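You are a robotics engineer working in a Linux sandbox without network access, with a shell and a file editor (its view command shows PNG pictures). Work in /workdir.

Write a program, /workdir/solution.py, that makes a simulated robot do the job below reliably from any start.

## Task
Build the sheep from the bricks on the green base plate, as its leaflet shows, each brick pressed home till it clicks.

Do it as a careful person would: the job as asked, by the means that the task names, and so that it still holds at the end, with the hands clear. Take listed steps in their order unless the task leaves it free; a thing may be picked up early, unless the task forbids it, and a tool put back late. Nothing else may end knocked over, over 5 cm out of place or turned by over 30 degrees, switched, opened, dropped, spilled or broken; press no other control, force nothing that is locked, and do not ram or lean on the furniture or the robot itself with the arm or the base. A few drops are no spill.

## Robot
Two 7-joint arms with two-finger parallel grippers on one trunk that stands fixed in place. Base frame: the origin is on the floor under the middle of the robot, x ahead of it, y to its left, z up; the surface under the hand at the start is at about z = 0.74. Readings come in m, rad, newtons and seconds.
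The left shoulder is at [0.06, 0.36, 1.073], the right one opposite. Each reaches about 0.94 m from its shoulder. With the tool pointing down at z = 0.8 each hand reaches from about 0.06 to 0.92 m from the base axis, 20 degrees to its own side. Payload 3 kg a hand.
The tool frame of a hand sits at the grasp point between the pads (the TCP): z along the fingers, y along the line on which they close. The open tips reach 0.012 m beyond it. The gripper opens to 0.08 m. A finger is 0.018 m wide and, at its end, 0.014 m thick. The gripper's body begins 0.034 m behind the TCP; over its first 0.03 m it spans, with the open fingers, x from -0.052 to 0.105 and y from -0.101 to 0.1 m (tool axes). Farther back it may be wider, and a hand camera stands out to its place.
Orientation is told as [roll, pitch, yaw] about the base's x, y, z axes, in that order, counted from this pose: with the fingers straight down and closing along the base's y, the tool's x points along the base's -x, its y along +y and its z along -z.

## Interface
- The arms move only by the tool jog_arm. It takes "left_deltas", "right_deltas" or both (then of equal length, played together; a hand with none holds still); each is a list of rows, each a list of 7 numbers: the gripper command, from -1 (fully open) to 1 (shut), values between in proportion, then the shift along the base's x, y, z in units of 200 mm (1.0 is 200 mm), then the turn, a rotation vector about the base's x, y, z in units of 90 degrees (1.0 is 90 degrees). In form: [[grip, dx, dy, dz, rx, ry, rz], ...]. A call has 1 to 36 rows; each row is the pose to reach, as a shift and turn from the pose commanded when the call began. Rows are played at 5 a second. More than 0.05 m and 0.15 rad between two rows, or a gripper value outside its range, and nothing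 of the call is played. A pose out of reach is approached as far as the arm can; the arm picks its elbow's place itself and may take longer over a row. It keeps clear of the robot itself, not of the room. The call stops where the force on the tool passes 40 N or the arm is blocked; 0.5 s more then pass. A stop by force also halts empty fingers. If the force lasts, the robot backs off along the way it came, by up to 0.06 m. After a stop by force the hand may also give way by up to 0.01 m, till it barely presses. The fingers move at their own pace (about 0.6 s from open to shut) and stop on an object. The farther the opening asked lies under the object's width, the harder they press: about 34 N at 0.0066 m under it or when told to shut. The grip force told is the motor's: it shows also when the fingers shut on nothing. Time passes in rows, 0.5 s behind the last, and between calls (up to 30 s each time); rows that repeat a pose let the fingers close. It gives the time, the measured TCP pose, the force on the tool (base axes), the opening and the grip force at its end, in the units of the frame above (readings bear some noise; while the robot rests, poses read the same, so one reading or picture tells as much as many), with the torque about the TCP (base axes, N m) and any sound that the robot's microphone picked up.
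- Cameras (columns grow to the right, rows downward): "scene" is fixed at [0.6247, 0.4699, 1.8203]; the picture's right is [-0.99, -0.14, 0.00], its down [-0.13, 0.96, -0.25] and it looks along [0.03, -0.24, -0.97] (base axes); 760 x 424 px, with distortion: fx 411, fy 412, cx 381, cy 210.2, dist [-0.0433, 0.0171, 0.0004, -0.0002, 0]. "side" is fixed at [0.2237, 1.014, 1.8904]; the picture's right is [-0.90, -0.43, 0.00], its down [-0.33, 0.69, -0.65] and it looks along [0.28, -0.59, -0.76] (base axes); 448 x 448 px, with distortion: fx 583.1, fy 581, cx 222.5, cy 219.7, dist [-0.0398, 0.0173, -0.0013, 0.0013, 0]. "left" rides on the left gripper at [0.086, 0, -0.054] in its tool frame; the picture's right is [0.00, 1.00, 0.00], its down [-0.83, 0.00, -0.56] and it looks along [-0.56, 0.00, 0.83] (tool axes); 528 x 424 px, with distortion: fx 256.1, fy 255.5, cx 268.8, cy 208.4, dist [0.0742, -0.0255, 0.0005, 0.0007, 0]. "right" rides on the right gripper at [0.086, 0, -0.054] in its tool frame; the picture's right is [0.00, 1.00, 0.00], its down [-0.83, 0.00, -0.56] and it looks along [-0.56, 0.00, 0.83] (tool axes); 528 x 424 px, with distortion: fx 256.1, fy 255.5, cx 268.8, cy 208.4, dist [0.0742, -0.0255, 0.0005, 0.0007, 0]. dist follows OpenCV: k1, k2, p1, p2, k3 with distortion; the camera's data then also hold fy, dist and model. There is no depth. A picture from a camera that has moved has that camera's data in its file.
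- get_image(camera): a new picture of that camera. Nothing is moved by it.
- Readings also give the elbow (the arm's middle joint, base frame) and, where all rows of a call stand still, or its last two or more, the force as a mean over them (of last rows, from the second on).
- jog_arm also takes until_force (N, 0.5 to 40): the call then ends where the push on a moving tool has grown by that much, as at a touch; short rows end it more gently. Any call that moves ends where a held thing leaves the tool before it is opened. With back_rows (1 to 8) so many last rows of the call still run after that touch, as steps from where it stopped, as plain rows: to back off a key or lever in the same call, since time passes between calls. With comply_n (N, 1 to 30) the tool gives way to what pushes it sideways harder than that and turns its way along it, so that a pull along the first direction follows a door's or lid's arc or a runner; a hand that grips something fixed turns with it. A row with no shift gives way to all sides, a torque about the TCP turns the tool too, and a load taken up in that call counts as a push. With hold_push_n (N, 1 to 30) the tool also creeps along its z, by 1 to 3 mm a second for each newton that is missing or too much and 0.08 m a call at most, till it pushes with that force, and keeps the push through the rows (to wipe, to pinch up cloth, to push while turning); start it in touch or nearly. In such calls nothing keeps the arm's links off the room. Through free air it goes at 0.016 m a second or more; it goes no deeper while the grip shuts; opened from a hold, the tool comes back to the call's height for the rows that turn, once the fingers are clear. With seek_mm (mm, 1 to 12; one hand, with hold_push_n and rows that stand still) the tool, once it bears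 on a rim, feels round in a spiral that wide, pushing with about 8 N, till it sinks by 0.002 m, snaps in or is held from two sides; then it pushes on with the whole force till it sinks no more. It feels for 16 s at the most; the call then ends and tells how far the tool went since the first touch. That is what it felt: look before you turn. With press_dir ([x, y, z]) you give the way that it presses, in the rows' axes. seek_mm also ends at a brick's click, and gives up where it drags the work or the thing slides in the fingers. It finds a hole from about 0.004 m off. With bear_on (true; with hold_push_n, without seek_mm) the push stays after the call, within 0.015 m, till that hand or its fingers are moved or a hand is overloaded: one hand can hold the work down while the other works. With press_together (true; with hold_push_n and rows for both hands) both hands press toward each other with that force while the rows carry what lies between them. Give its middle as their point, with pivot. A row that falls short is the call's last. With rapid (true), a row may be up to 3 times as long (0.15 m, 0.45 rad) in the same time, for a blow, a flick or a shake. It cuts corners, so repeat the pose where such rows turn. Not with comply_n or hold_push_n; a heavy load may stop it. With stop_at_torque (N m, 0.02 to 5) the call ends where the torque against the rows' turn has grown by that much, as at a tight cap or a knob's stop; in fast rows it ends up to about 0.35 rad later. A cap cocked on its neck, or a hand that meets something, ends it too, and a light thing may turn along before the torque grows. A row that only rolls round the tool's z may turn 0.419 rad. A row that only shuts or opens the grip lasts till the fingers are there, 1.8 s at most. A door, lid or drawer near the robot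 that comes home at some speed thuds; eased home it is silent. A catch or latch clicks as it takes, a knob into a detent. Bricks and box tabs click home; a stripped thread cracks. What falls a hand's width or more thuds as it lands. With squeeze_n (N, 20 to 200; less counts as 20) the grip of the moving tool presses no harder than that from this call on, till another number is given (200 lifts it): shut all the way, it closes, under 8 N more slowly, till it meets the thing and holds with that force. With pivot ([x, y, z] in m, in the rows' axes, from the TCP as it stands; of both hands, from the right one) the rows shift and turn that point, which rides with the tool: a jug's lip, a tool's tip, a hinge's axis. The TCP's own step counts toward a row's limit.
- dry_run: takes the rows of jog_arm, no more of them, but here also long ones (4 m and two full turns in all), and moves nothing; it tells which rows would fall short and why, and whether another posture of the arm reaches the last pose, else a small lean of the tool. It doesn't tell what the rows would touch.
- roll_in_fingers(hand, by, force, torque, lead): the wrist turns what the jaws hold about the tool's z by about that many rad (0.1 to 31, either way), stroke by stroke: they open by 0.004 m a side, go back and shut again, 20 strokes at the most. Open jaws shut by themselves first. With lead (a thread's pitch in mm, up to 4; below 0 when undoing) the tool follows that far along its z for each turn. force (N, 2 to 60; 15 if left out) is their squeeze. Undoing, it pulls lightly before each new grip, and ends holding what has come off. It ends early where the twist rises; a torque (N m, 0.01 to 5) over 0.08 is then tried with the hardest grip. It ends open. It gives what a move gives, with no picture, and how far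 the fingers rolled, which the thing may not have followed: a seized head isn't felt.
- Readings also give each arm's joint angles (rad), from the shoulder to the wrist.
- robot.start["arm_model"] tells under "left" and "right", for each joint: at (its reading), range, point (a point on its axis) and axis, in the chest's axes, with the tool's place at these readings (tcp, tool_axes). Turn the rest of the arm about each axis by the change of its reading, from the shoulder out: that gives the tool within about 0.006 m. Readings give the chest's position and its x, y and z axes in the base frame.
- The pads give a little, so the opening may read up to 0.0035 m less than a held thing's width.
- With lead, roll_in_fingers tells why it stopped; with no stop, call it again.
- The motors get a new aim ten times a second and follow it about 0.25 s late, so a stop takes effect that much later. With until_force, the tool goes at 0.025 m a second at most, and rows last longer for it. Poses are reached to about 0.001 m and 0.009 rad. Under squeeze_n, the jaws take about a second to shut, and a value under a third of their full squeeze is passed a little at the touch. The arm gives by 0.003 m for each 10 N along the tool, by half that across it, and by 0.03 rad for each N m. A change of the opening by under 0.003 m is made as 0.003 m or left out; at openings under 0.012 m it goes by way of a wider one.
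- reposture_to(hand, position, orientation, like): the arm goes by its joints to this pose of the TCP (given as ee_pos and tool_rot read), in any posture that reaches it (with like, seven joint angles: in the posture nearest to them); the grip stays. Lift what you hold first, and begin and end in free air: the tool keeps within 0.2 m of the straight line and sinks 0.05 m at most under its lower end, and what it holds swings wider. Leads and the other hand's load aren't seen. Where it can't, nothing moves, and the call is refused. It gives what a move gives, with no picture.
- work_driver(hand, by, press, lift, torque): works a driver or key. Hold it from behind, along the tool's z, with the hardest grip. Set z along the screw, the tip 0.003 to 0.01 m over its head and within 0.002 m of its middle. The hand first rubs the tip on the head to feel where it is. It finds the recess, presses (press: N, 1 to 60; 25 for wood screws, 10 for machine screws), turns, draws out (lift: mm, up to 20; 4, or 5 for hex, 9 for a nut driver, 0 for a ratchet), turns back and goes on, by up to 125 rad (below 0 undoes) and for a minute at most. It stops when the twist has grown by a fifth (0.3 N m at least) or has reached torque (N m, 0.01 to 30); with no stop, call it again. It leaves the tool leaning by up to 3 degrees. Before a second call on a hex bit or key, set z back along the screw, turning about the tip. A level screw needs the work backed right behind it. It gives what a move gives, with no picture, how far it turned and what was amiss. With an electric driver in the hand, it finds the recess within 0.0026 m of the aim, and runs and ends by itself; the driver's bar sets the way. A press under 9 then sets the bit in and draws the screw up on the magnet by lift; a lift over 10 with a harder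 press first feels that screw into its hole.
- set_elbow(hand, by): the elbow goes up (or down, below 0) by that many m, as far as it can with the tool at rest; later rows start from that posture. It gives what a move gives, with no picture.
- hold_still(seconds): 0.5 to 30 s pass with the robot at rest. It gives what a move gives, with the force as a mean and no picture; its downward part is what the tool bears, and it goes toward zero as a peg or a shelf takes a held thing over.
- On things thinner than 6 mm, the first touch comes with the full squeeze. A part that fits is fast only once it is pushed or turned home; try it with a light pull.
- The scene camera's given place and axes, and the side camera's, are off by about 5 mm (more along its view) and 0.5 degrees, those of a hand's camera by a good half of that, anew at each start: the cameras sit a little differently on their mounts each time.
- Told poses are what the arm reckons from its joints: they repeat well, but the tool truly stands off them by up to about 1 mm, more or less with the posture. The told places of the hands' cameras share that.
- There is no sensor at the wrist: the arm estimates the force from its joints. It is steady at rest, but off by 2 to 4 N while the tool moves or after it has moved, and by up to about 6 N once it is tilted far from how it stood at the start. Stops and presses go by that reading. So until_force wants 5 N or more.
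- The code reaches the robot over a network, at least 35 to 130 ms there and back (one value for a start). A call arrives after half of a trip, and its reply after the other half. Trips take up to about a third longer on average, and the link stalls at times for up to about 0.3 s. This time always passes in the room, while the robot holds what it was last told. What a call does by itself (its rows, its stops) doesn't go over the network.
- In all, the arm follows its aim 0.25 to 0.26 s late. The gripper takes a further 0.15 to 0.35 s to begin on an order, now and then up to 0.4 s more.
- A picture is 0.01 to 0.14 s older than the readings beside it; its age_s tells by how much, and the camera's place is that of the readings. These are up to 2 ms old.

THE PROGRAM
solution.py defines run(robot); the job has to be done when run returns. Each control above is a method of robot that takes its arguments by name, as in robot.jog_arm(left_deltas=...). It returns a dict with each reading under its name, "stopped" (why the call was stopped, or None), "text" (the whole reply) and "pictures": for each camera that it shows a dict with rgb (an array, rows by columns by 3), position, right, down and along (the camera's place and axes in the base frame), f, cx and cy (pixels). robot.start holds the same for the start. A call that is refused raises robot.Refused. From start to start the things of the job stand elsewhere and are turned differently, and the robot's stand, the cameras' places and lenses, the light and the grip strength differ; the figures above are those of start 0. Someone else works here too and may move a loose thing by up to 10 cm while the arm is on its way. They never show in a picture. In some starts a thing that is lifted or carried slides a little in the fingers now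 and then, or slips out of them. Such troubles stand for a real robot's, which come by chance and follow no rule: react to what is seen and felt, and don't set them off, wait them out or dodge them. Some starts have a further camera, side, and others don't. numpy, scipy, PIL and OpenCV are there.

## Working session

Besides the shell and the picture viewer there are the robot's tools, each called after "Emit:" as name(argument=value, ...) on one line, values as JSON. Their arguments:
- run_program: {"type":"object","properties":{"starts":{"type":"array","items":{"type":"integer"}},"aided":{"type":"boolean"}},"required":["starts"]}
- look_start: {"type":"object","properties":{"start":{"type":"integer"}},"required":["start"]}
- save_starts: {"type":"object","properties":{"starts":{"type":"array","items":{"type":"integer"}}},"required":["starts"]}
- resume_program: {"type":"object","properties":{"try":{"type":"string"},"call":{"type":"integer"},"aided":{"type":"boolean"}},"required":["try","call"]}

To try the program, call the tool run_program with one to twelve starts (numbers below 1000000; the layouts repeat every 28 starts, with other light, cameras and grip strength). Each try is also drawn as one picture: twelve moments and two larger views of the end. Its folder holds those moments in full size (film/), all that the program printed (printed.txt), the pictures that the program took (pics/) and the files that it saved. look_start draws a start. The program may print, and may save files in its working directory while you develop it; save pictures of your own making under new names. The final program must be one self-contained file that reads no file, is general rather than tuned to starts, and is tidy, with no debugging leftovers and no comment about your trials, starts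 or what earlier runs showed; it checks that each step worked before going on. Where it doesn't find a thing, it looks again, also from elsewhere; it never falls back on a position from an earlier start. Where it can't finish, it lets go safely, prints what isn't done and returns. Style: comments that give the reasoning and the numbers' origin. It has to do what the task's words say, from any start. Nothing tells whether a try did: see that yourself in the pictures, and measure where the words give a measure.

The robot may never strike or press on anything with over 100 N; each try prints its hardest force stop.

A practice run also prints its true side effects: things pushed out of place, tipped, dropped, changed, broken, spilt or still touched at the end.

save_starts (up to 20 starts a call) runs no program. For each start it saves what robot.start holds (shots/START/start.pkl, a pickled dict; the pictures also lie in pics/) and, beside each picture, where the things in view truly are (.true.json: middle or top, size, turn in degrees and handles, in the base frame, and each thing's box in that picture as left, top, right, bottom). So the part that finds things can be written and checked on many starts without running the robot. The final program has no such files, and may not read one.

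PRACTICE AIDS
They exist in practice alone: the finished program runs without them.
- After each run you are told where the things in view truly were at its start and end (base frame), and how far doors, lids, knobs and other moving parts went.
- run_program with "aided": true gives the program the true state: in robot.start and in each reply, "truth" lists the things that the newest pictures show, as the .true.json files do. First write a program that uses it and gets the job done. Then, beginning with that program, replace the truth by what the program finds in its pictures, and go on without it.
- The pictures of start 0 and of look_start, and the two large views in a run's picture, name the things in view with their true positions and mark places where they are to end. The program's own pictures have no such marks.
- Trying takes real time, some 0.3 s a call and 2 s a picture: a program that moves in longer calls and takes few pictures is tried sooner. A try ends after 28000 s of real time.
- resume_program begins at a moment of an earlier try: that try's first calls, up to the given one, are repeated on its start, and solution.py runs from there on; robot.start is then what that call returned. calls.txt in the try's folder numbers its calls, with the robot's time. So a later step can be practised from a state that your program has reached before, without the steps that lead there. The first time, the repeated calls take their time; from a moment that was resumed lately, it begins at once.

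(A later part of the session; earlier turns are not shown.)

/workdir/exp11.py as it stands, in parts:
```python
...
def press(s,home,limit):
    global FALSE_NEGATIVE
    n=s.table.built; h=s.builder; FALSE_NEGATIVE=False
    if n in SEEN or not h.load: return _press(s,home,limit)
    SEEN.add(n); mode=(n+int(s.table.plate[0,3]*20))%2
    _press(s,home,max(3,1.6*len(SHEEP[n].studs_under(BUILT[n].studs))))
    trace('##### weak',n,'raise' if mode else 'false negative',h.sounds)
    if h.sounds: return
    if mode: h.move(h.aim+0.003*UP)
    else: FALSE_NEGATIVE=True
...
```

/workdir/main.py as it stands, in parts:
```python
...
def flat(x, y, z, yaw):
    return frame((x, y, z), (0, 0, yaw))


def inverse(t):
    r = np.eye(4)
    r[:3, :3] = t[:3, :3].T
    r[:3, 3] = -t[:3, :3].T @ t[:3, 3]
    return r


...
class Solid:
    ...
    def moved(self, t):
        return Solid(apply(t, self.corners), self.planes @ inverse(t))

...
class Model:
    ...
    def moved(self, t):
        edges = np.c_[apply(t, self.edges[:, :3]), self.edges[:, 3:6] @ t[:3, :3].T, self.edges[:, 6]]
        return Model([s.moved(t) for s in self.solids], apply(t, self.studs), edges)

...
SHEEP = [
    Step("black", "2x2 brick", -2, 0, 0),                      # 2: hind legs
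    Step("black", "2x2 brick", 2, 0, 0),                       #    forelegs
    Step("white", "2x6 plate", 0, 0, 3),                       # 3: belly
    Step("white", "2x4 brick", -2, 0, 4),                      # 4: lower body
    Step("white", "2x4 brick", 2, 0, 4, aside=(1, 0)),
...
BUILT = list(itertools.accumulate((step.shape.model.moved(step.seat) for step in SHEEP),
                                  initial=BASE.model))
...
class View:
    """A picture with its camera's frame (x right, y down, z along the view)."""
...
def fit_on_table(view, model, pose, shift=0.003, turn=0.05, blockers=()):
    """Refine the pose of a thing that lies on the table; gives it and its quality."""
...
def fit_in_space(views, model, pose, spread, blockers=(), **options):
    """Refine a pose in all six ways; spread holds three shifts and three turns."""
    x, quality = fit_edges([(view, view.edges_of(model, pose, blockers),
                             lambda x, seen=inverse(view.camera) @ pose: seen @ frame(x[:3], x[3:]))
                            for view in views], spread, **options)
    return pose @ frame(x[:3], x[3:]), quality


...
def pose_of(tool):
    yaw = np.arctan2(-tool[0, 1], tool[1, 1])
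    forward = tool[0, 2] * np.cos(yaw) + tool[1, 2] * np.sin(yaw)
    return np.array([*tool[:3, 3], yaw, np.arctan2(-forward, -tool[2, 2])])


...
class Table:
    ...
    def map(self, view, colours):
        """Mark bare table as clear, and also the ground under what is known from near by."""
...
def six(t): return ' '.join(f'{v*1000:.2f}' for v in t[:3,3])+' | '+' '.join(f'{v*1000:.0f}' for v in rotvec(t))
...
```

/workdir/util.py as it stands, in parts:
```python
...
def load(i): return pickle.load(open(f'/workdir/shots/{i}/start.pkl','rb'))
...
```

Emit:
run_program(starts=[143,2,9,20], aided=true)

```text
start 143: the program ran to its end; ended at 884 s after 615 calls; force stops 0; side effects: none; picture: runs/036_start143/film.png
truly, at the start (base frame, m): green base plate middle [0.563, 0.164, 0.745], turned -85.0 degrees; black two-by-two brick middle [0.364, 0.309, 0.752], turned 162.0 degrees; black two-by-two brick middle [0.664, 0.225, 0.752], turned -32.0 degrees; white two-by-six building plate middle [0.65, 0.331, 0.745], turned -80.0 degrees; white two-by-four brick middle [0.598, 0.439, 0.752], turned -59.0 degrees; white two-by-four brick middle [0.756, 0.608, 0.752], turned 147.0 degrees; white two-by-four brick middle [0.625, -0.047, 0.752], turned -1.0 degrees; white two-by-two sloped brick middle [0.42, 0.393, 0.752], turned -10.0 degrees; white two-by-two brick middle [0.883, -0.044, 0.752], turned 25.0 degrees; white two-by-four building plate middle [0.575, 0.546, 0.745], turned -153.0 degrees; red two-by-two building plate middle [0.392, 0.046, 0.745], turned 89.0 degrees; black two-by-three brick middle [0.527, -0.051, 0.752], turned -157.0 degrees; black one-by-four building plate middle [0.717, 0.521, 0.745], turned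 -10.0 degrees; black two-by-two sloped brick middle [0.665, 0.156, 0.752], turned -94.0 degrees; white one-by-two brick middle [0.496, 0.399, 0.752], turned 97.0 degrees; yellow round brick middle [0.458, 0.207, 0.752], turned -16.0 degrees
truly, at the end (base frame, m): green base plate middle [0.59, 0.147, 0.745], turned -90.0 degrees; black two-by-two brick middle [0.59, 0.115, 0.758], turned -180.0 degrees; black two-by-two brick middle [0.59, 0.179, 0.758], turned 0.0 degrees; white two-by-six building plate middle [0.59, 0.147, 0.771], turned 90.0 degrees; white two-by-four brick middle [0.59, 0.115, 0.784], turned -90.0 degrees; white two-by-four brick middle [0.59, 0.147, 0.803], turned 90.0 degrees; white two-by-four brick middle [0.59, 0.179, 0.784], turned 90.0 degrees; white two-by-two sloped brick middle [0.59, 0.195, 0.803], turned 90.0 degrees; white two-by-two brick middle [0.59, 0.099, 0.803], turned 0.0 degrees; white two-by-four building plate middle [0.59, 0.147, 0.816], turned 90.0 degrees; red two-by-two building plate middle [0.59, 0.099, 0.816], turned 90.0 degrees; black two-by-three brick middle [0.59, 0.09, 0.828], turned -90.0 degrees; black one-by-four building plate middle [0.59, 0.106, 0.841], turned 0.0 degrees; black two-by-two sloped brick middle [0.59, 0.082, 0.848], turned -90.0 degrees; white one-by-two brick middle [0.59, 0.106, 0.854], turned 0.0 degrees; yellow round brick middle [0.558, 0.211, 0.758], turned 0.0 degrees
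Starting afresh: the white 2x6 plate has slipped out of the fingers.
Trying again: the red 2x2 plate has missed its studs.
Trying again: the black 1x4 plate has missed its studs.
Trying again: the white 1x2 brick has missed its studs.
The sheep is built.

start 2: the program ran to its end; ended at 856 s after 616 calls; force stops 0; side effects: none; picture: runs/036_start2/film.png
truly, at the start (base frame, m): green base plate middle [0.523, 0.299, 0.745], turned 95.0 degrees; black two-by-two brick middle [0.63, 0.326, 0.752], turned 13.0 degrees; black two-by-two brick middle [0.52, 0.07, 0.752], turned -26.0 degrees; white two-by-six building plate middle [0.773, -0.08, 0.745], turned -128.0 degrees; white two-by-four brick middle [0.363, 0.345, 0.752], turned -122.0 degrees; white two-by-four brick middle [0.734, 0.375, 0.752], turned 28.0 degrees; white two-by-four brick middle [0.65, 0.247, 0.752], turned -171.0 degrees; white two-by-two sloped brick middle [0.643, 0.409, 0.752], turned -74.0 degrees; white two-by-two brick middle [0.74, 0.148, 0.752], turned 28.0 degrees; white two-by-four building plate middle [0.594, 0.546, 0.745], turned -57.0 degrees; red two-by-two building plate middle [0.546, -0.032, 0.745], turned -151.0 degrees; black two-by-three brick middle [0.75, 0.266, 0.752], turned -125.0 degrees; black one-by-four building plate middle [0.636, 0.641, 0.745], turned 69.0 degrees; black two-by-two sloped brick middle [0.633, 0.19, 0.752], turned -60.0 degrees; white one-by-two brick middle [0.476, 0.552, 0.752], turned -169.0 degrees; yellow round brick middle [0.553, 0.166, 0.752], turned 160.0 degrees
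truly, at the end (base frame, m): green base plate middle [0.499, 0.302, 0.745], turned 101.0 degrees; black two-by-two brick middle [0.506, 0.271, 0.758], turned 11.0 degrees; black two-by-two brick middle [0.493, 0.333, 0.758], turned 11.0 degrees; white two-by-six building plate middle [0.499, 0.302, 0.771], turned -79.0 degrees; white two-by-four brick middle [0.493, 0.333, 0.784], turned -79.0 degrees; white two-by-four brick middle [0.499, 0.302, 0.803], turned 101.0 degrees; white two-by-four brick middle [0.506, 0.271, 0.784], turned -79.0 degrees; white two-by-two sloped brick middle [0.509, 0.255, 0.803], turned -79.0 degrees; white two-by-two brick middle [0.49, 0.349, 0.803], turned 101.0 degrees; white two-by-four building plate middle [0.499, 0.302, 0.816], turned -79.0 degrees; red two-by-two building plate middle [0.49, 0.349, 0.816], turned -79.0 degrees; black two-by-three brick middle [0.488, 0.357, 0.829], turned 101.0 degrees; black one-by-four building plate middle [0.491, 0.341, 0.841], turned 11.0 degrees; black two-by-two sloped brick middle [0.487, 0.365, 0.848], turned 101.0 degrees; white one-by-two brick middle [0.491, 0.341, 0.854], turned -169.0 degrees; yellow round brick middle [0.543, 0.246, 0.758], turned 11.0 degrees
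Trying again: the white 2x4 plate has missed its studs.
Starting afresh: the red 2x2 plate has slipped out of the fingers.
Trying again: the black 2x3 brick has missed its studs.
Trying again: the black 1x4 plate has missed its studs.
Trying again: the black 1x4 plate has missed its studs.
Trying again: the white 1x2 brick has missed its studs.
The sheep is built.

start 9: the program ran to its end; ended at 832 s after 601 calls; force stops 0; side effects: none; picture: runs/036_start9/film.png
truly, at the start (base frame, m): green base plate middle [0.671, 0.177, 0.745], turned -111.0 degrees; black two-by-two brick middle [0.582, 0.381, 0.752], turned -138.0 degrees; black two-by-two brick middle [0.498, 0.161, 0.752], turned -115.0 degrees; white two-by-six building plate middle [0.462, 0.058, 0.745], turned -130.0 degrees; white two-by-four brick middle [0.689, 0.385, 0.752], turned -50.0 degrees; white two-by-four brick middle [0.722, 0.501, 0.752], turned 153.0 degrees; white two-by-four brick middle [0.736, -0.049, 0.752], turned 102.0 degrees; white two-by-two sloped brick middle [0.821, 0.221, 0.752], turned 173.0 degrees; white two-by-two brick middle [0.562, 0.054, 0.752], turned 159.0 degrees; white two-by-four building plate middle [0.442, 0.554, 0.745], turned 112.0 degrees; red two-by-two building plate middle [0.72, -0.142, 0.745], turned 57.0 degrees; black two-by-three brick middle [0.811, 0.073, 0.752], turned -86.0 degrees; black one-by-four building plate middle [0.539, 0.287, 0.745], turned -19.0 degrees; black two-by-two sloped brick middle [0.752, 0.048, 0.752], turned 81.0 degrees; white one-by-two brick middle [0.429, 0.248, 0.752], turned -136.0 degrees; yellow round brick middle [0.561, -0.187, 0.752], turned -81.0 degrees
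truly, at the end (base frame, m): green base plate middle [0.672, 0.153, 0.745], turned -112.0 degrees; black two-by-two brick middle [0.66, 0.123, 0.758], turned 158.0 degrees; black two-by-two brick middle [0.684, 0.182, 0.758], turned -112.0 degrees; white two-by-six building plate middle [0.672, 0.153, 0.771], turned -112.0 degrees; white two-by-four brick middle [0.684, 0.182, 0.784], turned -112.0 degrees; white two-by-four brick middle [0.672, 0.153, 0.803], turned 68.0 degrees; white two-by-four brick middle [0.66, 0.123, 0.784], turned 68.0 degrees; white two-by-two sloped brick middle [0.69, 0.197, 0.803], turned 68.0 degrees; white two-by-two brick middle [0.654, 0.108, 0.803], turned 158.0 degrees; white two-by-four building plate middle [0.672, 0.153, 0.816], turned 68.0 degrees; red two-by-two building plate middle [0.654, 0.108, 0.816], turned 68.0 degrees; black two-by-three brick middle [0.651, 0.101, 0.829], turned 68.0 degrees; black one-by-four building plate middle [0.657, 0.116, 0.841], turned -22.0 degrees; black two-by-two sloped brick middle [0.648, 0.094, 0.848], turned -112.0 degrees; white one-by-two brick middle [0.657, 0.116, 0.854], turned 158.0 degrees; yellow round brick middle [0.667, 0.224, 0.758], turned -22.0 degrees
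Trying again: the black 1x4 plate has missed its studs.
The sheep is built.

start 20: the program ran to its end; ended at 906 s after 645 calls; force stops 0; side effects: none; picture: runs/036_start20/film.png
truly, at the start (base frame, m): green base plate middle [0.564, 0.218, 0.745], turned -12.0 degrees; black two-by-two brick middle [0.693, 0.255, 0.752], turned 81.0 degrees; black two-by-two brick middle [0.716, -0.07, 0.752], turned 94.0 degrees; white two-by-six building plate middle [0.624, 0.046, 0.745], turned 111.0 degrees; white two-by-four brick middle [0.789, 0.329, 0.752], turned 159.0 degrees; white two-by-four brick middle [0.631, 0.489, 0.752], turned 10.0 degrees; white two-by-four brick middle [0.799, 0.134, 0.752], turned -96.0 degrees; white two-by-two sloped brick middle [0.652, 0.425, 0.752], turned -119.0 degrees; white two-by-two brick middle [0.709, 0.038, 0.752], turned 161.0 degrees; white two-by-four building plate middle [0.465, 0.585, 0.745], turned 3.0 degrees; red two-by-two building plate middle [0.779, 0.221, 0.745], turned 159.0 degrees; black two-by-three brick middle [0.577, 0.336, 0.752], turned 83.0 degrees; black one-by-four building plate middle [0.873, 0.53, 0.745], turned -62.0 degrees; black two-by-two sloped brick middle [0.809, -0.134, 0.752], turned -20.0 degrees; white one-by-two brick middle [0.721, 0.338, 0.752], turned -91.0 degrees; yellow round brick middle [0.461, -0.025, 0.752], turned 97.0 degrees
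truly, at the end (base frame, m): green base plate middle [0.551, 0.198, 0.745], turned -10.0 degrees; black two-by-two brick middle [0.582, 0.192, 0.758], turned 80.0 degrees; black two-by-two brick middle [0.519, 0.203, 0.758], turned 80.0 degrees; white two-by-six building plate middle [0.551, 0.198, 0.771], turned 170.0 degrees; white two-by-four brick middle [0.519, 0.203, 0.784], turned 170.0 degrees; white two-by-four brick middle [0.551, 0.198, 0.803], turned -10.0 degrees; white two-by-four brick middle [0.582, 0.192, 0.784], turned -10.0 degrees; white two-by-two sloped brick middle [0.598, 0.189, 0.803], turned -10.0 degrees; white two-by-two brick middle [0.504, 0.206, 0.803], turned 170.0 degrees; white two-by-four building plate middle [0.551, 0.198, 0.816], turned -10.0 degrees; red two-by-two building plate middle [0.504, 0.206, 0.816], turned 170.0 degrees; black two-by-three brick middle [0.496, 0.207, 0.829], turned -10.0 degrees; black one-by-four building plate middle [0.511, 0.204, 0.841], turned -100.0 degrees; black two-by-two sloped brick middle [0.488, 0.209, 0.848], turned 170.0 degrees; white one-by-two brick middle [0.511, 0.204, 0.854], turned -100.0 degrees; yellow round brick middle [0.619, 0.218, 0.758], turned 170.0 degrees
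Starting afresh: the white 2x6 plate wasn't gripped.
Trying again: the white slope has missed its studs.
Starting afresh: the black slope can't be got at.
Trying again: the white 1x2 brick has missed its studs.
The sheep is built.
```

```bash
cd /workdir && cp final_b.py solution.py; for d in runs/036*; do echo $d; grep -E 'weak|hangs|caught|SNAG|tamp|END|Error' $d/log.txt | sed -E 's/^\[[0-9]+ v[0-9]+\] //; s/##### weak/\n/; s/TRUE.*//' | tr '\n' '|' | sed 's/||/\n/g' | cut -c1-230; echo; done
```

```text
runs/036_start143
| 0 raise []|hangs True [(0.748, 0)]
 1 false negative []|hangs True [(0.745, 0)]|SNAG the white 2x6 plate has slipped out of the fingers
 2 raise []|hangs False [(0.748, 0)]|caught 0.95 
 3 false negative []|hangs False [(0.745, 0)]|caught 0.82 |hangs True [(0.751, 0)]
 4 raise []|hangs True [(0.748, 0)]
 5 false negative []|hangs False [(0.745, 0)]|caught 0.93 |hangs True [(0.749, 3)]
 6 raise []|hangs False [(0.748, 0)]|caught 1.05 
 7 false negative []|hangs False [(0.745, 0)]|caught 1.14 |hangs True [(0.748, 2)]
 8 raise []|hangs False [(0.748, 0)]|caught 1.65 
 9 false negative []|hangs False [(0.745, 0)]|caught 0.96 |hangs False [(0.745, 0)]
 10 raise []|hangs False [(0.747, 1)]|caught 0.75 
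 11 false negative []|hangs False [(0.745, 0)]|caught 0.8 |hangs False [(0.745, 0)]
 12 raise []|hangs False [(0.746, 1)]|caught 1.28 
 13 false negative []|hangs False [(0.745, 0)]|caught 0.02 |hangs False [(0.745, 0)]
 14 raise []|hangs True [(0.747, 1)]|END 15 real 1352 cpu 58|

runs/036_start2
| 0 false negative []|hangs False [(0.745, 0)]|caught 1.04 |hangs True [(0.751, 0)]
 1 raise []|hangs True [(0.747, 0)]
 2 false negative []|hangs False [(0.745, 0)]|caught 0.82 |hangs True [(0.751, 0)]
 3 raise []|hangs False [(0.747, 0)]|caught 0.98 
 4 false negative []|hangs False [(0.745, 0)]|caught 0.9 |hangs True [(0.751, 0)]
 5 raise []|hangs False [(0.747, 0)]|caught 1.38 
 6 false negative []|hangs False [(0.745, 0)]|caught 1.08 |hangs True [(0.751, 0)]
 7 raise []|hangs False [(0.747, 1)]|caught 0.84 
 8 false negative []|hangs False [(0.745, 0)]|caught 1.08 |hangs False [(0.75, 0)]|SNAG the red 2x2 plate has slipped out of the fingers
 9 raise []|hangs True [(0.747, 1)]
 10 false negative []|hangs False [(0.745, 0)]|caught 1.0 |hangs False [(0.748, 2)]
 11 false negative []|hangs False [(0.745, 0)]|caught 0.08 |hangs False [(0.745, 0)]|hangs False [(0.745, 0)]|caught -0.01 |hangs False [(0.745, 0)]
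 12 raise []|hangs False [(0.746, 1)]|caught 1.05 
 13 false negative []|hangs False [(0.745, 0)]|caught 0.78 |hangs False [(0.745, 0)]
 14 raise []|hangs False [(0.745, 0)]|caught 0.75 |END 15 real 1339 cpu 65|

runs/036_start20
| 0 raise []|hangs True [(0.748, 0)]
 1 false negative []|hangs False [(0.745, 0)]|caught 0.8 |hangs True [(0.751, 0)]|SNAG the white 2x6 plate wasn't gripped
 2 raise []|hangs False [(0.748, 0)]|caught 0.87 
 3 false negative []|hangs False [(0.745, 0)]|caught 0.76 |hangs True [(0.75, 0)]
 4 raise []|hangs True [(0.748, 0)]
 5 false negative []|hangs False [(0.745, 0)]|caught 0.84 |hangs False [(0.749, 3)]
 6 raise []|hangs False [(0.748, 0)]|caught 1.0 
 7 false negative []|hangs False [(0.745, 0)]|caught 0.98 |hangs True [(0.749, 2)]
 8 raise []|hangs False [(0.747, 0)]|caught 0.84 
 9 false negative []|hangs False [(0.745, 0)]|caught 0.94 |hangs True [(0.748, 2)]
 10 raise []|hangs False [(0.747, 1)]|caught 0.84 
 11 false negative []|hangs False [(0.745, 0)]|caught 0.82 |hangs True [(0.749, 3)]|SNAG the black slope can't be got at
 12 raise []|hangs False [(0.747, 1)]|caught 0.98 
 13 false negative []|hangs False [(0.745, 0)]|caught 0.53 |hangs False [(0.745, 0)]
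 14 false negative []|hangs False [(0.745, 0)]|caught 0.52 |hangs True [(0.748, 2)]|END 15 real 1384 cpu 72|

runs/036_start9
| 0 raise []|hangs True [(0.748, 0)]
 1 false negative []|hangs False [(0.745, 0)]|caught 0.67 |hangs True [(0.751, 0)]
 2 raise []|hangs True [(0.748, 0)]
 3 false negative []|hangs False [(0.745, 0)]|caught 0.82 |hangs True [(0.751, 0)]
 4 raise []|hangs False [(0.747, 0)]|caught 1.69 
 5 false negative []|hangs False [(0.745, 0)]|caught 0.96 |hangs True [(0.749, 3)]
 6 raise []|hangs False [(0.747, 0)]|caught 1.0 
 7 false negative []|hangs False [(0.745, 0)]|caught 0.95 |hangs True [(0.745, 0)]
 8 raise []|hangs False [(0.748, 0)]|caught 1.52 
 9 false negative []|hangs False [(0.745, 0)]|caught 1.2 |hangs True [(0.748, 2)]
 10 raise []|hangs False [(0.747, 1)]|caught 0.8 
 11 false negative []|hangs False [(0.745, 0)]|caught 1.03 |hangs False [(0.749, 3)]
 12 raise []|hangs False [(0.747, 1)]|caught 1.03 
 13 false negative []|hangs False [(0.745, 0)]|caught 0.59 |hangs True [(0.749, 3)]
 14 raise []|hangs False [(0.746, 1)]|caught 0.66 |END 15 real 1313 cpu 61|
```

```bash
cd /workdir && grep -B3 -A6 'weak 1 ' runs/036_start143/log.txt | cut -c1-200; echo; grep -B8 -A14 "wasn't gripped" runs/036_start20/log.txt | cut -c1-200; echo;  grep -B14 -A16 "got at" runs/036_start20/log.txt | cut -c1-200
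```

```text
[104 v26] touch off [-0.1 -0.1  1.6 -1.  -3. ] to home [-0.09 -0.13  3.6  -0.69 -3.  ] F [0.  1.3 2.3] o 0.0309 []
[105 v26] press off [ 0.6 -0.5  3.5 -1.  -3. ] to home [-0.09 -0.23  3.3  -0.68 -3.  ] F [0.2 1.2 7. ] o 0.0309 []
[106 v26] eased off [ 0.  -0.   0.3  0.  -0. ] to home [-0.09 -0.23  3.3  -0.69 -3.  ] F [ 0.8  0.4 -0.6] o 0.0309 []
[106 v26] ##### weak 1 false negative []
[107 v27] plate 0.23 0.0 0.98 0.0
[107 v27] hangs True [(0.745, 0)]
[108 v27] touch off [ 0.1 -0.   1.3 -1.  -3. ] to home [ 0.1   0.    3.3  -0.69 -3.  ] F [0.6 0.6 1.4] o 0.0309 []
[109 v27] press off [ 1.  -0.4  4.3 -1.  -3. ] to home [ 0.1   0.    3.3  -0.68 -3.  ] F [0.4 1.1 7.5] o 0.0309 []
[110 v27] press off [ 1.8 -1.1  5.2 -1.  -5. ] to home [ 0.   -0.2   1.2  -0.67 -5.  ] F [2.4 0.6 8.8] o 0.0309 []
[111 v27] reply None click

[118 v29] eased off [-0.1  0.   0.3  0.   0. ] to home [-0.5   0.1   0.2   3.07 -5.  ] F [ 1.   0.3 -0.2] o 0.0311 ['click']
[121 v30] confirm 0.25 TRUE [-0.  0.  0.] tilt 0
[121 v30] plate 0.7 0.0 0.96 0.0
[121 v30] ===== 2 white 2x6 plate
[121 v30] pick white 2x6 plate left [ 0.623  0.047  0.753 -1.2   -0.   ] opening 0.039
[125 v31] table 13 far 1 doubt 1 plate [0.563 0.212] 
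[125 v31] hover 0.88 True
[129 v31] shut off [-0.1 -0.1 -0.1 -3.   0. ] to home None F [ 0.6  1.1 -0.1] o 0.0 ['click']
[131 v31] SNAG the white 2x6 plate wasn't gripped
[134 v32] table 13 far 2 doubt 1 plate [0.563 0.212] 
[136 v33] table 13 far 3 doubt 1 plate [0.562 0.213] 
[136 v33] strange [[0.574, 0.333, 0.76], [0.632, -0.031, 0.76], [0.595, -0.267, 0.76], [0.668, -0.268, 0.76], [0.687, -0.314, 0.76], [0.683, -0.337, 0.76]] lost at [0.6233 0.045  0.7452]
[149 v38] votes 4.96 [ 0.642 -0.051  0.745] merit 1.26
[149 v38] fallen 0.68 [1.25]
[149 v38] found white 2x6 plate stray False 637.13 -39.27 738.99 | 2 2 -1194 TRUE off [-1. -0. -1.] tilt 0 mine 0
[149 v38] ===== 2 white 2x6 plate
[149 v38] pick white 2x6 plate left [ 0.637 -0.039  0.753 -1.194 -0.   ] opening 0.039
[153 v39] table 13 far 2 doubt 1 plate [0.562 0.213] 
[153 v39] hover 0.91 True
[157 v39] shut off [ 0.1  0.2 -0.1 -1.  -0. ] to home None F [0.  1.4 0. ] o 0.0311 ['click']
[160 v40] held 0.78 slid 0.78 0.1 swivel 0.78 0.00 0.00 0.00 | 0 0 0
[160 v40] plate 0.65 0.0 0.95 0.0
[160 v40] sight 0.72 -0.40 18.10 | -0 -0 -6 TRUE [-0.  0. 18.] tilt 0

[488 v103] plate 0.26 0.0 0.97 0.008
[488 v103] hangs True [(0.749, 3)]
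[489 v103] touch off [ 0.3  0.1  1.2  4.  -1. ] to home [ 0.3   0.1   3.2   3.71 -1.  ] F [-0.6  2.2  1.9] o 0.0632 []
[490 v103] press off [ 0.8 -0.3  1.6  3.   2. ] to home [-0.1   0.2   0.6   2.72  2.  ] F [1.8 1.  3. ] o 0.0632 []
[491 v103] reply None click
[491 v103] press off [ 1.3 -0.6  4.2  3.   2. ] to home [-0.1   0.2   0.2   2.72  2.  ] F [0.8 1.1 7.9] o 0.0632 ['click']
[492 v103] eased off [0.  0.1 0.3 0.  0. ] to home [-0.1   0.3   0.2   2.72  2.  ] F [ 0.1  1.1 -0.3] o 0.0632 ['click']
[495 v104] confirm 0.01 TRUE [-0.  0. -0.] tilt 0
[495 v104] plate 0.59 0.0 0.95 0.0
[495 v104] ===== 12 black slope
[500 v105] table 3 far 1 doubt 1 plate [0.555 0.194] 
[503 v106] table 3 far 1 doubt 1 plate [0.555 0.194] 
[509 v107] table 3 far 1 doubt 0 plate [0.555 0.194] 
[513 v108] table 3 far 0 doubt 0 plate [0.555 0.194] 
[513 v108] SNAG the black slope can't be got at
[516 v109] table 3 far 0 doubt 0 plate [0.555 0.194] 
[519 v110] table 3 far 0 doubt 0 plate [0.555 0.194] 
[519 v110] ===== 12 black slope
[519 v110] pick black slope right [ 0.808 -0.134  0.758 -0.347  0.   ] opening 0.039
[523 v111] table 3 far 0 doubt 0 plate [0.555 0.194] 
[523 v111] hover 0.76 True
[527 v111] shut off [ 0.2 -0.2  0.1  3.  -2. ] to home None F [ 0.9 -1.  -0.8] o 0.0311 []
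[527 v111] lay down [ 0.7   -0.06   0.759 -0.346 -0.002] 
[531 v111] laid off [-0.1 -0.2 -0.1 -1.  -0. ] to home None F [-0.2  0.3 -0.3] o 0.0311 []
[533 v111] pick black slope left [ 0.7   -0.06   0.759 -0.346 -0.   ] opening 0.039
[541 v112] table 3 far 0 doubt 0 plate [0.555 0.194] 
[541 v112] hover 0.82 True
[545 v112] shut off [-0.1  0.2  0.4 -3.  -2. ] to home None F [ 1.1  0.4 -0.4] o 0.0311 ['click']
[553 v113] held 0.59 slid 0.59 0.1 swivel 0.59 0.00 0.00 0.00 | 0 0 0
[553 v113] plate 0.55 0.0 0.95 0.0
[553 v113] sight -0.43 -0.33 24.10 | -2 -0 3 TRUE [-1. -0. 24.] tilt 0
```

```bash
cd /workdir && cat > t_144.py <<'E'
import pickle,sys
from main import *
d=sys.argv[1]
for n in map(int,sys.argv[2:]):
    m=pickle.load(open(f'runs/{d}/v{n:03d}.pkl','rb')); v=View(m['pic'],m['tool'],m['mount'],m['opening'])
    if m['load'] is not None: v.carried=[SHEEP[m['load']].shape.hull.moved(m['tool']@m['held'])]
    M=BUILT[m['built']]; p,q=fit_on_table(v,M,m['plate'],0.006,0.05,v.carried)
    pp,qq=fit_in_space([v],M,m['plate'],[0.003]*3+[0.05]*3,v.carried,reaches=(5,4,3,2,1.5,1))
    print(n,'z',m['tool'][2,3],'age',m['pic']['age_s'],'flat',round(q,2),six(inverse(m['plate'])@p),' space',round(qq,2),six(inverse(m['plate'])@pp))
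E
python3 t_144.py 036_start143 20 21 22 23 24 25 26 27 28; grep -E 'levelled|plate 0' runs/036_start143/log.txt | head -14
```

```text
20 z 0.7825 age 0.11 flat 0.59 -0.07 0.21 0.00 | 0 0 3  space 0.66 -0.25 0.18 0.34 | -3 0 2
21 z 0.7737 age 0.112 flat 0.46 -0.02 0.25 0.00 | 0 0 2  space 0.62 -0.33 0.15 0.51 | -2 -0 -1
22 z 0.7704 age 0.095 flat 0.25 2.05 1.38 0.00 | 0 0 -5  space 0.39 -0.08 0.05 1.39 | 8 28 4
23 z 0.804 age 0.098 flat 0.57 -0.08 -0.64 0.00 | 0 0 -4  space 0.58 -0.15 -0.62 0.15 | -3 1 -4
24 z 0.8085 age 0.113 flat 0.77 3.62 -0.18 0.00 | 0 0 -6  space 0.8 0.00 0.78 0.07 | 24 4 -1
25 z 0.8016 age 0.095 flat 0.65 -0.03 0.14 0.00 | 0 0 -1  space 0.71 -0.11 0.15 0.29 | -0 2 -1
26 z 0.7739 age 0.113 flat 0.33 0.69 0.01 0.00 | 0 0 -0  space 0.66 0.18 0.12 0.64 | -2 2 -0
27 z 0.7682 age 0.096 flat 0.23 0.07 0.04 0.00 | 0 0 -2  space 0.65 -0.08 0.07 0.72 | -2 2 -4
28 z 0.8046 age 0.085 flat 0.49 0.27 -0.36 0.00 | 0 0 -3  space 0.63 0.11 -0.30 0.60 | -1 1 -4
[50 v17] plate 0.59 0.0 0.97 0.0
[50 v17] levelled -0.07 0.01 0.23 | -1 3 0
[74 v20] plate 0.59 0.001 0.96 0.0
[77 v21] plate 0.46 0.0 0.97 0.0
[83 v22] plate 0.25 0.0 0.98 0.024
[90 v23] plate 0.57 0.0 0.96 0.0
[99 v25] plate 0.65 0.0 0.98 0.0
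[102 v26] plate 0.33 0.0 0.98 0.0
[107 v27] plate 0.23 0.0 0.98 0.0
[115 v28] plate 0.49 0.0 0.98 0.0
[156 v38] plate 0.51 0.0 0.96 0.0
[159 v39] plate 0.48 0.0 0.96 0.0
[167 v40] plate 0.3 0.0 0.98 0.013
[179 v42] plate 0.57 0.0 0.96 0.0
```

```bash
cd /workdir && cat t_miss.py | head -60; cat t_margin.py | head -40; python3 t_margin.py 029 030 036 2>&1 | cut -c1-260 | head -30
```

```text
import sys,glob,re
import numpy as np
R=[]
for d in sys.argv[1:]:
  for f in sorted(glob.glob(f'runs/{d}*/log.txt')):
    run=f.split('/')[1]; step=None; seq=[]
    def flush():
        if len(seq)>1: print(run,step,' | '.join(seq))
    held=None
    for l in open(f):
        l=re.sub(r'^\[.*?\] ','',l)
        if l.startswith('====='):
            s=int(l.split()[1])
            if s!=step: flush(); seq=[]; step=s
        if l.startswith('held'):
            p=l.split(); held=(float(p[1]),float(p[3]),float(p[6]),float(p[-2]))
        if l.startswith('over'): seq.append(l.split()[1]+' r%.2f/%d'%(max(held[:2])/held[2],held[3]))
        if l.startswith('touch') and seq: seq[-1]+=' h'+re.search(r'to home \[(.*?)\]',l).group(1).split()[2]
        if l.startswith('caught') and seq: seq[-1]+=' c'+l.split()[1]
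        if l.startswith('reply') and 'click' in l and seq: seq[-1]+=' OK'; R.append((round(max(held[:2])/held[2],2),step,held[3]))
    flush()
R.sort(); print(len(R),R[:25])
import sys,glob,re,numpy as np
H=[];Hv=[];P=[];E=[];T=[];C=[];S=[];F=[]
for run in sys.argv[1:]:
  for d in sorted(glob.glob(f'runs/{run}_*')):
    step=-1; last=None
    for l in open(d+'/log.txt'):
        tag=(d[5:].replace('start',''),l[1:].split(']')[0]); m=l.split('] ',1)[-1].split()
        if not m: continue
        if m[0]=='=====': step=int(m[1])
        if m[0]=='hover' and m[2]=='True': Hv.append((float(m[1]),step,*tag))
        if m[0]=='held': a,b,c=float(m[1]),float(m[3]),float(m[6]); H.append((max(a,b),round(max(a,b)/max(c,.01),2),step,*tag))
        if m[0]=='plate': P.append((*map(float,m[1:5]),step,*tag))
        if m[0]=='eased':
            h=float(re.search(r'to home \[([^\]]*)\]',l)[1].split()[2]); o=float(re.search(r' o ([\d.]+)',l)[1])
            (T if o<0.004 else E).append((h,'click' in l,step,*tag))
        if m[0]=='caught': C.append((float(m[1]),step,*tag))
        if m[0]=='fallen': F.append((float(m[1]),float(l.split('[')[-1].strip(']\n')),step,*tag))
print('hover',len(Hv),sorted(Hv)[:8])
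print('held q',len(H),sorted(H)[:10]); print('held ratio',sorted(H,key=lambda r:r[1])[:12])
print('plate q',len(P),sorted(P)[:6]); print('bare',sorted(P,key=lambda r:-r[1])[:8]); print('within',sorted(P,key=lambda r:r[2])[:6]); print('beside',sorted(P,key=lambda r:-r[3])[:6])
ok=[e for e in E if e[1]]; print('clicked h',len(ok),np.percentile([e[0] for e in ok],[0,1,10,50,90,99,100]),sorted(ok)[-6:]); print('unclicked',sorted(e[0] for e in E if not e[1]))
print('tamp',sorted(T)); print('caught',sorted(c[0] for c in C)); print('fallen',sorted(f[:2] for f in F))
hover 422 [(0.53, 5, '036_143', '249 v55'), (0.55, 11, '030_62', '435 v82'), (0.56, 14, '029_77', '471 v83'), (0.57, 5, '029_74', '189 v41'), (0.57, 14, '029_2', '440 v80'), (0.57, 14, '030_70', '463 v82'), (0.57, 14, '036_2', '581 v126'), (0.58, 11, '029_73',
held q 753 [(0.31, 1.24, 12, '030_62', '469 v87'), (0.32, 1.0, 1, '030_62', '141 v33'), (0.32, 1.0, 1, '030_62', '156 v36'), (0.33, 1.32, 1, '030_62', '170 v39'), (0.35, 0.8, 0, '030_82', '66 v20'), (0.35, 0.97, 12, '030_62', '473 v88'), (0.35, 1.06, 0, '029_3
held ratio [(0.44, 0.57, 10, '030_67', '340 v63'), (0.64, 0.76, 3, '030_80', '155 v37'), (0.55, 0.77, 3, '029_2', '167 v34'), (0.35, 0.8, 0, '030_82', '66 v20'), (0.43, 0.81, 13, '030_82', '430 v87'), (0.6, 0.82, 3, '029_2', '171 v35'), (0.45, 0.82, 13, '030_5
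plate q 1249 [(0.21, 0.003, 0.95, 0.029, 4, '036_2', '233 v51'), (0.22, 0.0, 0.99, 0.048, 0, '036_2', '84 v25'), (0.23, 0.0, 0.98, 0.0, 1, '036_143', '107 v27'), (0.23, 0.0, 0.98, 0.006, 13, '036_9', '554 v110'), (0.24, 0.0, 0.88, 0.003, 4, '036_143', '237 v53
bare [(0.29, 0.065, 0.67, 0.005, 14, '036_20', '634 v131'), (0.31, 0.041, 0.9, 0.02, 0, '036_9', '84 v23'), (0.38, 0.029, 0.7, 0.0, 14, '029_2', '464 v83'), (0.73, 0.012, 0.81, 0.0, 1, '030_83', '102 v28'), (0.54, 0.011, 0.77, 0.0, 14, '030_80', '487 v85'), (0
within [(0.62, 0.0, 0.6, 0.0, 7, '030_82', '250 v51'), (0.58, 0.0, 0.61, 0.0, 9, '030_82', '298 v59'), (0.55, 0.002, 0.62, 0.0, 7, '030_82', '259 v52'), (0.6, 0.0, 0.62, 0.0, 9, '030_82', '294 v58'), (0.62, 0.0, 0.63, 0.0, 7, '030_82', '246 v50'), (0.57, 0.002
beside [(0.29, 0.0, 0.97, 0.074, 1, '036_20', '113 v29'), (0.26, 0.0, 0.93, 0.065, 1, '036_9', '115 v30'), (0.32, 0.0, 0.98, 0.054, 3, '036_143', '207 v48'), (0.26, 0.0, 0.97, 0.049, 2, '036_2', '166 v38'), (0.22, 0.0, 0.99, 0.048, 0, '036_2', '84 v25'), (0.32
clicked h 360 [-1.4   -0.764 -0.2    0.1    0.4    0.941  1.8  ] [(0.8, True, 9, '029_77', '356 v62'), (0.9, True, 11, '030_62', '452 v84'), (1.0, True, 12, '030_62', '479 v88'), (1.2, True, 1, '030_59', '116 v28'), (1.2, True, 9, '030_59', '397 v76'), (1.8, T
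unclicked [-0.1, 2.6, 2.6, 2.6, 2.7, 2.7, 2.7, 2.7, 2.7, 2.7, 2.8, 2.8, 2.8, 2.8, 2.8, 2.9, 2.9, 2.9, 2.9, 2.9, 2.9, 2.9, 2.9, 3.0, 3.0, 3.0, 3.0, 3.0, 3.0, 3.0, 3.0, 3.0, 3.0, 3.0, 3.1, 3.1, 3.1, 3.1, 3.1, 3.1, 3.1, 3.1, 3.1, 3.1, 3.1, 3.2, 3.2, 3.2, 3.2, 3.2
tamp [(0.5, False, 13, '030_82', '453 v87'), (1.2, False, 1, '030_56', '126 v31'), (1.3, False, 1, '030_56', '158 v38')]
caught [-0.09, -0.09, -0.03, -0.03, -0.02, -0.01, -0.01, -0.0, 0.0, 0.0, 0.02, 0.03, 0.03, 0.04, 0.04, 0.05, 0.05, 0.07, 0.08, 0.08, 0.08, 0.09, 0.11, 0.11, 0.52, 0.53, 0.59, 0.66, 0.67, 0.72, 0.75, 0.75, 0.76, 0.78, 0.8, 0.8, 0.8, 0.82, 0.82, 0.82, 0.82, 0.84
fallen [(0.17, 0.05), (0.27, -0.09), (0.47, 0.55), (0.47, 0.55), (0.47, 0.86), (0.48, 0.73), (0.48, 0.86), (0.49, 1.28), (0.52, 1.01), (0.55, -0.22), (0.55, 1.25), (0.58, 1.02), (0.58, 1.03), (0.63, 1.2), (0.64, 0.91), (0.66, 1.25), (0.68, 1.25)]
```

```bash
cd /workdir && cat > t_z.py <<'E'
import pickle,sys,glob,re
from main import *
R=[]
for run in sys.argv[1:]:
  for d in sorted(glob.glob(f'runs/{run}_*')):
    L=open(d+'/log.txt').read().splitlines()
    for i,l in enumerate(L):
        if '] over' not in l: continue
        n=int(l.split(' v')[1].split(']')[0]); off=np.array(l.split()[3].split(','),float)
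        res=None
        for k in L[i+1:]:
            if 'reply' in k and 'click' in k: res=1;break
            if '] caught' in k: res=int(float(k.split()[3])>0.5);break
            if 'hangs True' in k: res=1;break
            if 'SNAG' in k or '] over' in k: break
        m=pickle.load(open(f'{d}/v{n:03d}.pkl','rb')); v=View(m['pic'],m['tool'],m['mount'],m['opening']); step=SHEEP[m['load']]
        v.carried=[step.shape.hull.moved(m['tool']@m['held'])]
        M=BUILT[m['built']]; p,q=fit_on_table(v,M,m['plate'],0.006,0.05,v.carried)
        pp,qq=fit_in_space([v],M,p,[0.003,0.003,0.002,1e-4,1e-4,0.05],v.carried,reaches=(3,2,1.5,1,1))
        Y=flat(0,0,0,pose_of(m['tool'])[3]); dd=Y[:3,:3].T@((pp@step.seat)[:3,3]-(p@step.seat)[:3,3])*1000
        to=np.array(re.search(r'to home \[(.*?)\]',l)[1].split(),float); to=Y[:2,:2].T@to[:2]
        R.append(dict(run=d[5:],n=n,step=m['load'],q=q,qq=qq,d=dd,off=off,res=res,to=to))
pickle.dump(R,open('z.pkl','wb'))
E
time python3 t_z.py 029 030 036 && python3 - <<'E'
import pickle,numpy as np
np.set_printoptions(suppress=True,precision=2,linewidth=200)
R=pickle.load(open('/workdir/z.pkl','rb')); P=[0,1,5,50,95,99,100]
print(len(R),'q',np.percentile([r['q'] for r in R],P),'qq',np.percentile([r['qq'] for r in R],P))
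for k in range(3): print('d',k,np.percentile([r['d'][k] for r in R],P))
for r in sorted(R,key=lambda r:r['q'])[:8]: print(r['run'],r['n'],r['step'],round(r['q'],2),round(r['qq'],2),r['d'],r['res'])
print('misses')
for i,r in enumerate(R):
    if r['res']==0 or (i and R[i-1]['res']==0): print(r['run'],r['n'],'step',r['step'],round(r['q'],2),round(r['qq'],2),r['d'],'off',r['off'],'to',r['to'],'OK' if r['res'] else '')
E
```

```text
392 q [0.29 0.35 0.46 0.64 0.78 0.82 0.88] qq [0.29 0.42 0.51 0.68 0.81 0.85 0.88]
d 0 [-1.82 -0.86 -0.32 -0.07  0.08  0.34  0.64]
d 1 [-0.31 -0.18 -0.04  0.    0.09  0.32  1.38]
d 2 [-0.91 -0.46 -0.17  0.24  0.76  1.23  4.17]
036_start20 63 5 0.29 0.29 [-0.16 -0.02  0.05] 1
036_start2 78 8 0.33 0.32 [-0.01  0.02  0.06] 1
036_start2 98 10 0.33 0.5 [-1.82  1.38  4.17] 1
036_start143 26 1 0.33 0.65 [-0.5   0.08  0.67] 1
036_start9 97 11 0.35 0.35 [-0.22  0.15  0.48] 1
030_start70 84 14 0.37 0.41 [-1.13  1.17  0.57] 0
030_start62 97 14 0.38 0.42 [ 0.64 -0.23 -0.43] 1
029_start36 25 1 0.38 0.61 [-0.08  0.01  0.65] 1
misses
029_start2 35 step 3 0.65 0.71 [-0.06  0.    0.33] off [0. 0.] to [ 0.05 -0.31] 
029_start2 38 step 3 0.69 0.71 [-0.04 -0.    0.21] off [0.8 0. ] to [ 1.18 -0.55] OK
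029_start36 72 step 11 0.5 0.48 [-0.06 -0.18  0.61] off [0. 0.] to [-0.81 -0.48] 
029_start36 75 step 11 0.49 0.49 [-0.21 -0.19  0.83] off [0.8 0. ] to [0.23 0.29] OK
029_start69 61 step 10 0.69 0.69 [-0.01 -0.01  0.05] off [0. 0.] to [0.02 0.11] 
029_start69 64 step 10 0.7 0.7 [ 0. -0. -0.] off [0.8 0. ] to [0.57 0.18] OK
029_start69 76 step 13 0.68 0.69 [-0.03 -0.01  0.16] off [0. 0.] to [0.8 0.6] 
029_start69 79 step 13 0.71 0.71 [-0.03 -0.    0.18] off [0.8 0. ] to [1.7  0.54] 
029_start69 82 step 13 0.68 0.68 [-0.03  0.    0.12] off [-0.8  0. ] to [0.18 0.74] 
029_start69 85 step 13 0.68 0.68 [-0.02 -0.    0.07] off [0.  0.8] to [0.54 1.15] 
029_start69 88 step 13 0.66 0.68 [-0.07 -0.02  0.34] off [-0.  -0.8] to [ 0.97 -0.37] OK
029_start74 86 step 10 0.64 0.67 [-0.05 -0.02  0.36] off [0. 0.] to [-0.19  0.54] 
029_start74 89 step 10 0.65 0.68 [-0.03 -0.04  0.33] off [0.8 0. ] to [ 0.55 -0.25] OK
029_start74 118 step 13 0.64 0.67 [-0.16 -0.06  1.26] off [0. 0.] to [ 0.81 -0.04] 
029_start74 121 step 13 0.62 0.66 [-0.17 -0.1   1.2 ] off [0.8 0. ] to [2.23 0.14] OK
030_start56 92 step 12 0.68 0.68 [ 0.04 -0.01 -0.09] off [0. 0.] to [ 0.38 -0.21] 
030_start56 95 step 12 0.67 0.68 [ 0.19 -0.01 -0.35] off [0.8 0. ] to [1.3  0.03] OK
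030_start56 99 step 13 0.52 0.54 [ 0.19 -0.05 -0.52] off [0. 0.] to [-0.18 -0.57] 
030_start56 102 step 13 0.49 0.52 [ 0.3  -0.02 -0.91] off [0.8 0. ] to [ 0.41 -0.18] 
030_start56 105 step 13 0.5 0.51 [ 0.23 -0.04 -0.57] off [-0.8  0. ] to [-0.77 -0.22] 
030_start56 108 step 13 0.47 0.48 [ 0.26 -0.01 -0.62] off [0.  0.8] to [-0.27  0.52] OK
030_start57 27 step 2 0.63 0.68 [-0.16 -0.01  0.27] off [0. 0.] to [0.08 0.51] 
030_start57 30 step 2 0.64 0.68 [-0.11  0.    0.2 ] off [0.8 0. ] to [0.48 0.27] OK
030_start62 20 step 0 0.72 0.72 [-0.01 -0.    0.04] off [0. 0.] to [-0.55  0.47] 
030_start62 23 step 0 0.69 0.7 [-0.02  0.    0.07] off [0.8 0. ] to [ 0.45 -0.32] OK
030_start62 27 step 1 0.62 0.64 [-0.1   0.02  0.19] off [0. 0.] to [0.24 0.3 ] 
030_start62 30 step 1 0.55 0.59 [-0.13  0.03  0.25] off [0.8 0. ] to [0.67 0.07] 
030_start62 33 step 1 0.6 0.61 [ 0.04 -0.02 -0.08] off [-0.8  0. ] to [-0.97 -0.07] 
030_start62 36 step 1 0.6 0.62 [-0.07  0.02  0.15] off [0.  0.8] to [0.24 1.12] 
030_start62 39 step 1 0.61 0.62 [-0.07  0.03  0.13] off [-0.  -0.8] to [ 0.03 -0.92] OK
030_start70 84 step 14 0.37 0.41 [-1.13  1.17  0.57] off [0. 0.] to [0.17 0.36] 
030_start70 87 step 14 0.41 0.44 [-0.42 -0.02  0.28] off [0.8 0. ] to [1.04 0.21] OK
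030_start83 73 step 11 0.8 0.82 [-0.12  0.    0.27] off [0. 0.] to [-0.42  0.36] 
030_start83 76 step 11 0.7 0.76 [-0.31  0.01  0.67] off [0.8 0. ] to [ 1.16 -0.2 ] OK
036_start143 112 step 13 0.52 0.52 [-0.22  0.07  1.35] off [0. 0.] to [1.53 0.1 ] 
036_start143 116 step 13 0.53 0.54 [-0.2   0.02  0.91] off [0.8 0. ] to [2.19 0.51] OK
036_start2 102 step 11 0.63 0.64 [-0.04  0.    0.14] off [0. 0.] to [ 0.95 -0.29] 
036_start2 106 step 11 0.63 0.63 [-0.05  0.01  0.21] off [0.8 0. ] to [ 1.69 -0.08] 
036_start2 110 step 11 0.62 0.62 [ 0.03  0.   -0.06] off [-0.8  0. ] to [-0.1  -0.18] OK
real	1m10.744s
user	1m10.347s
sys	0m6.184s
```

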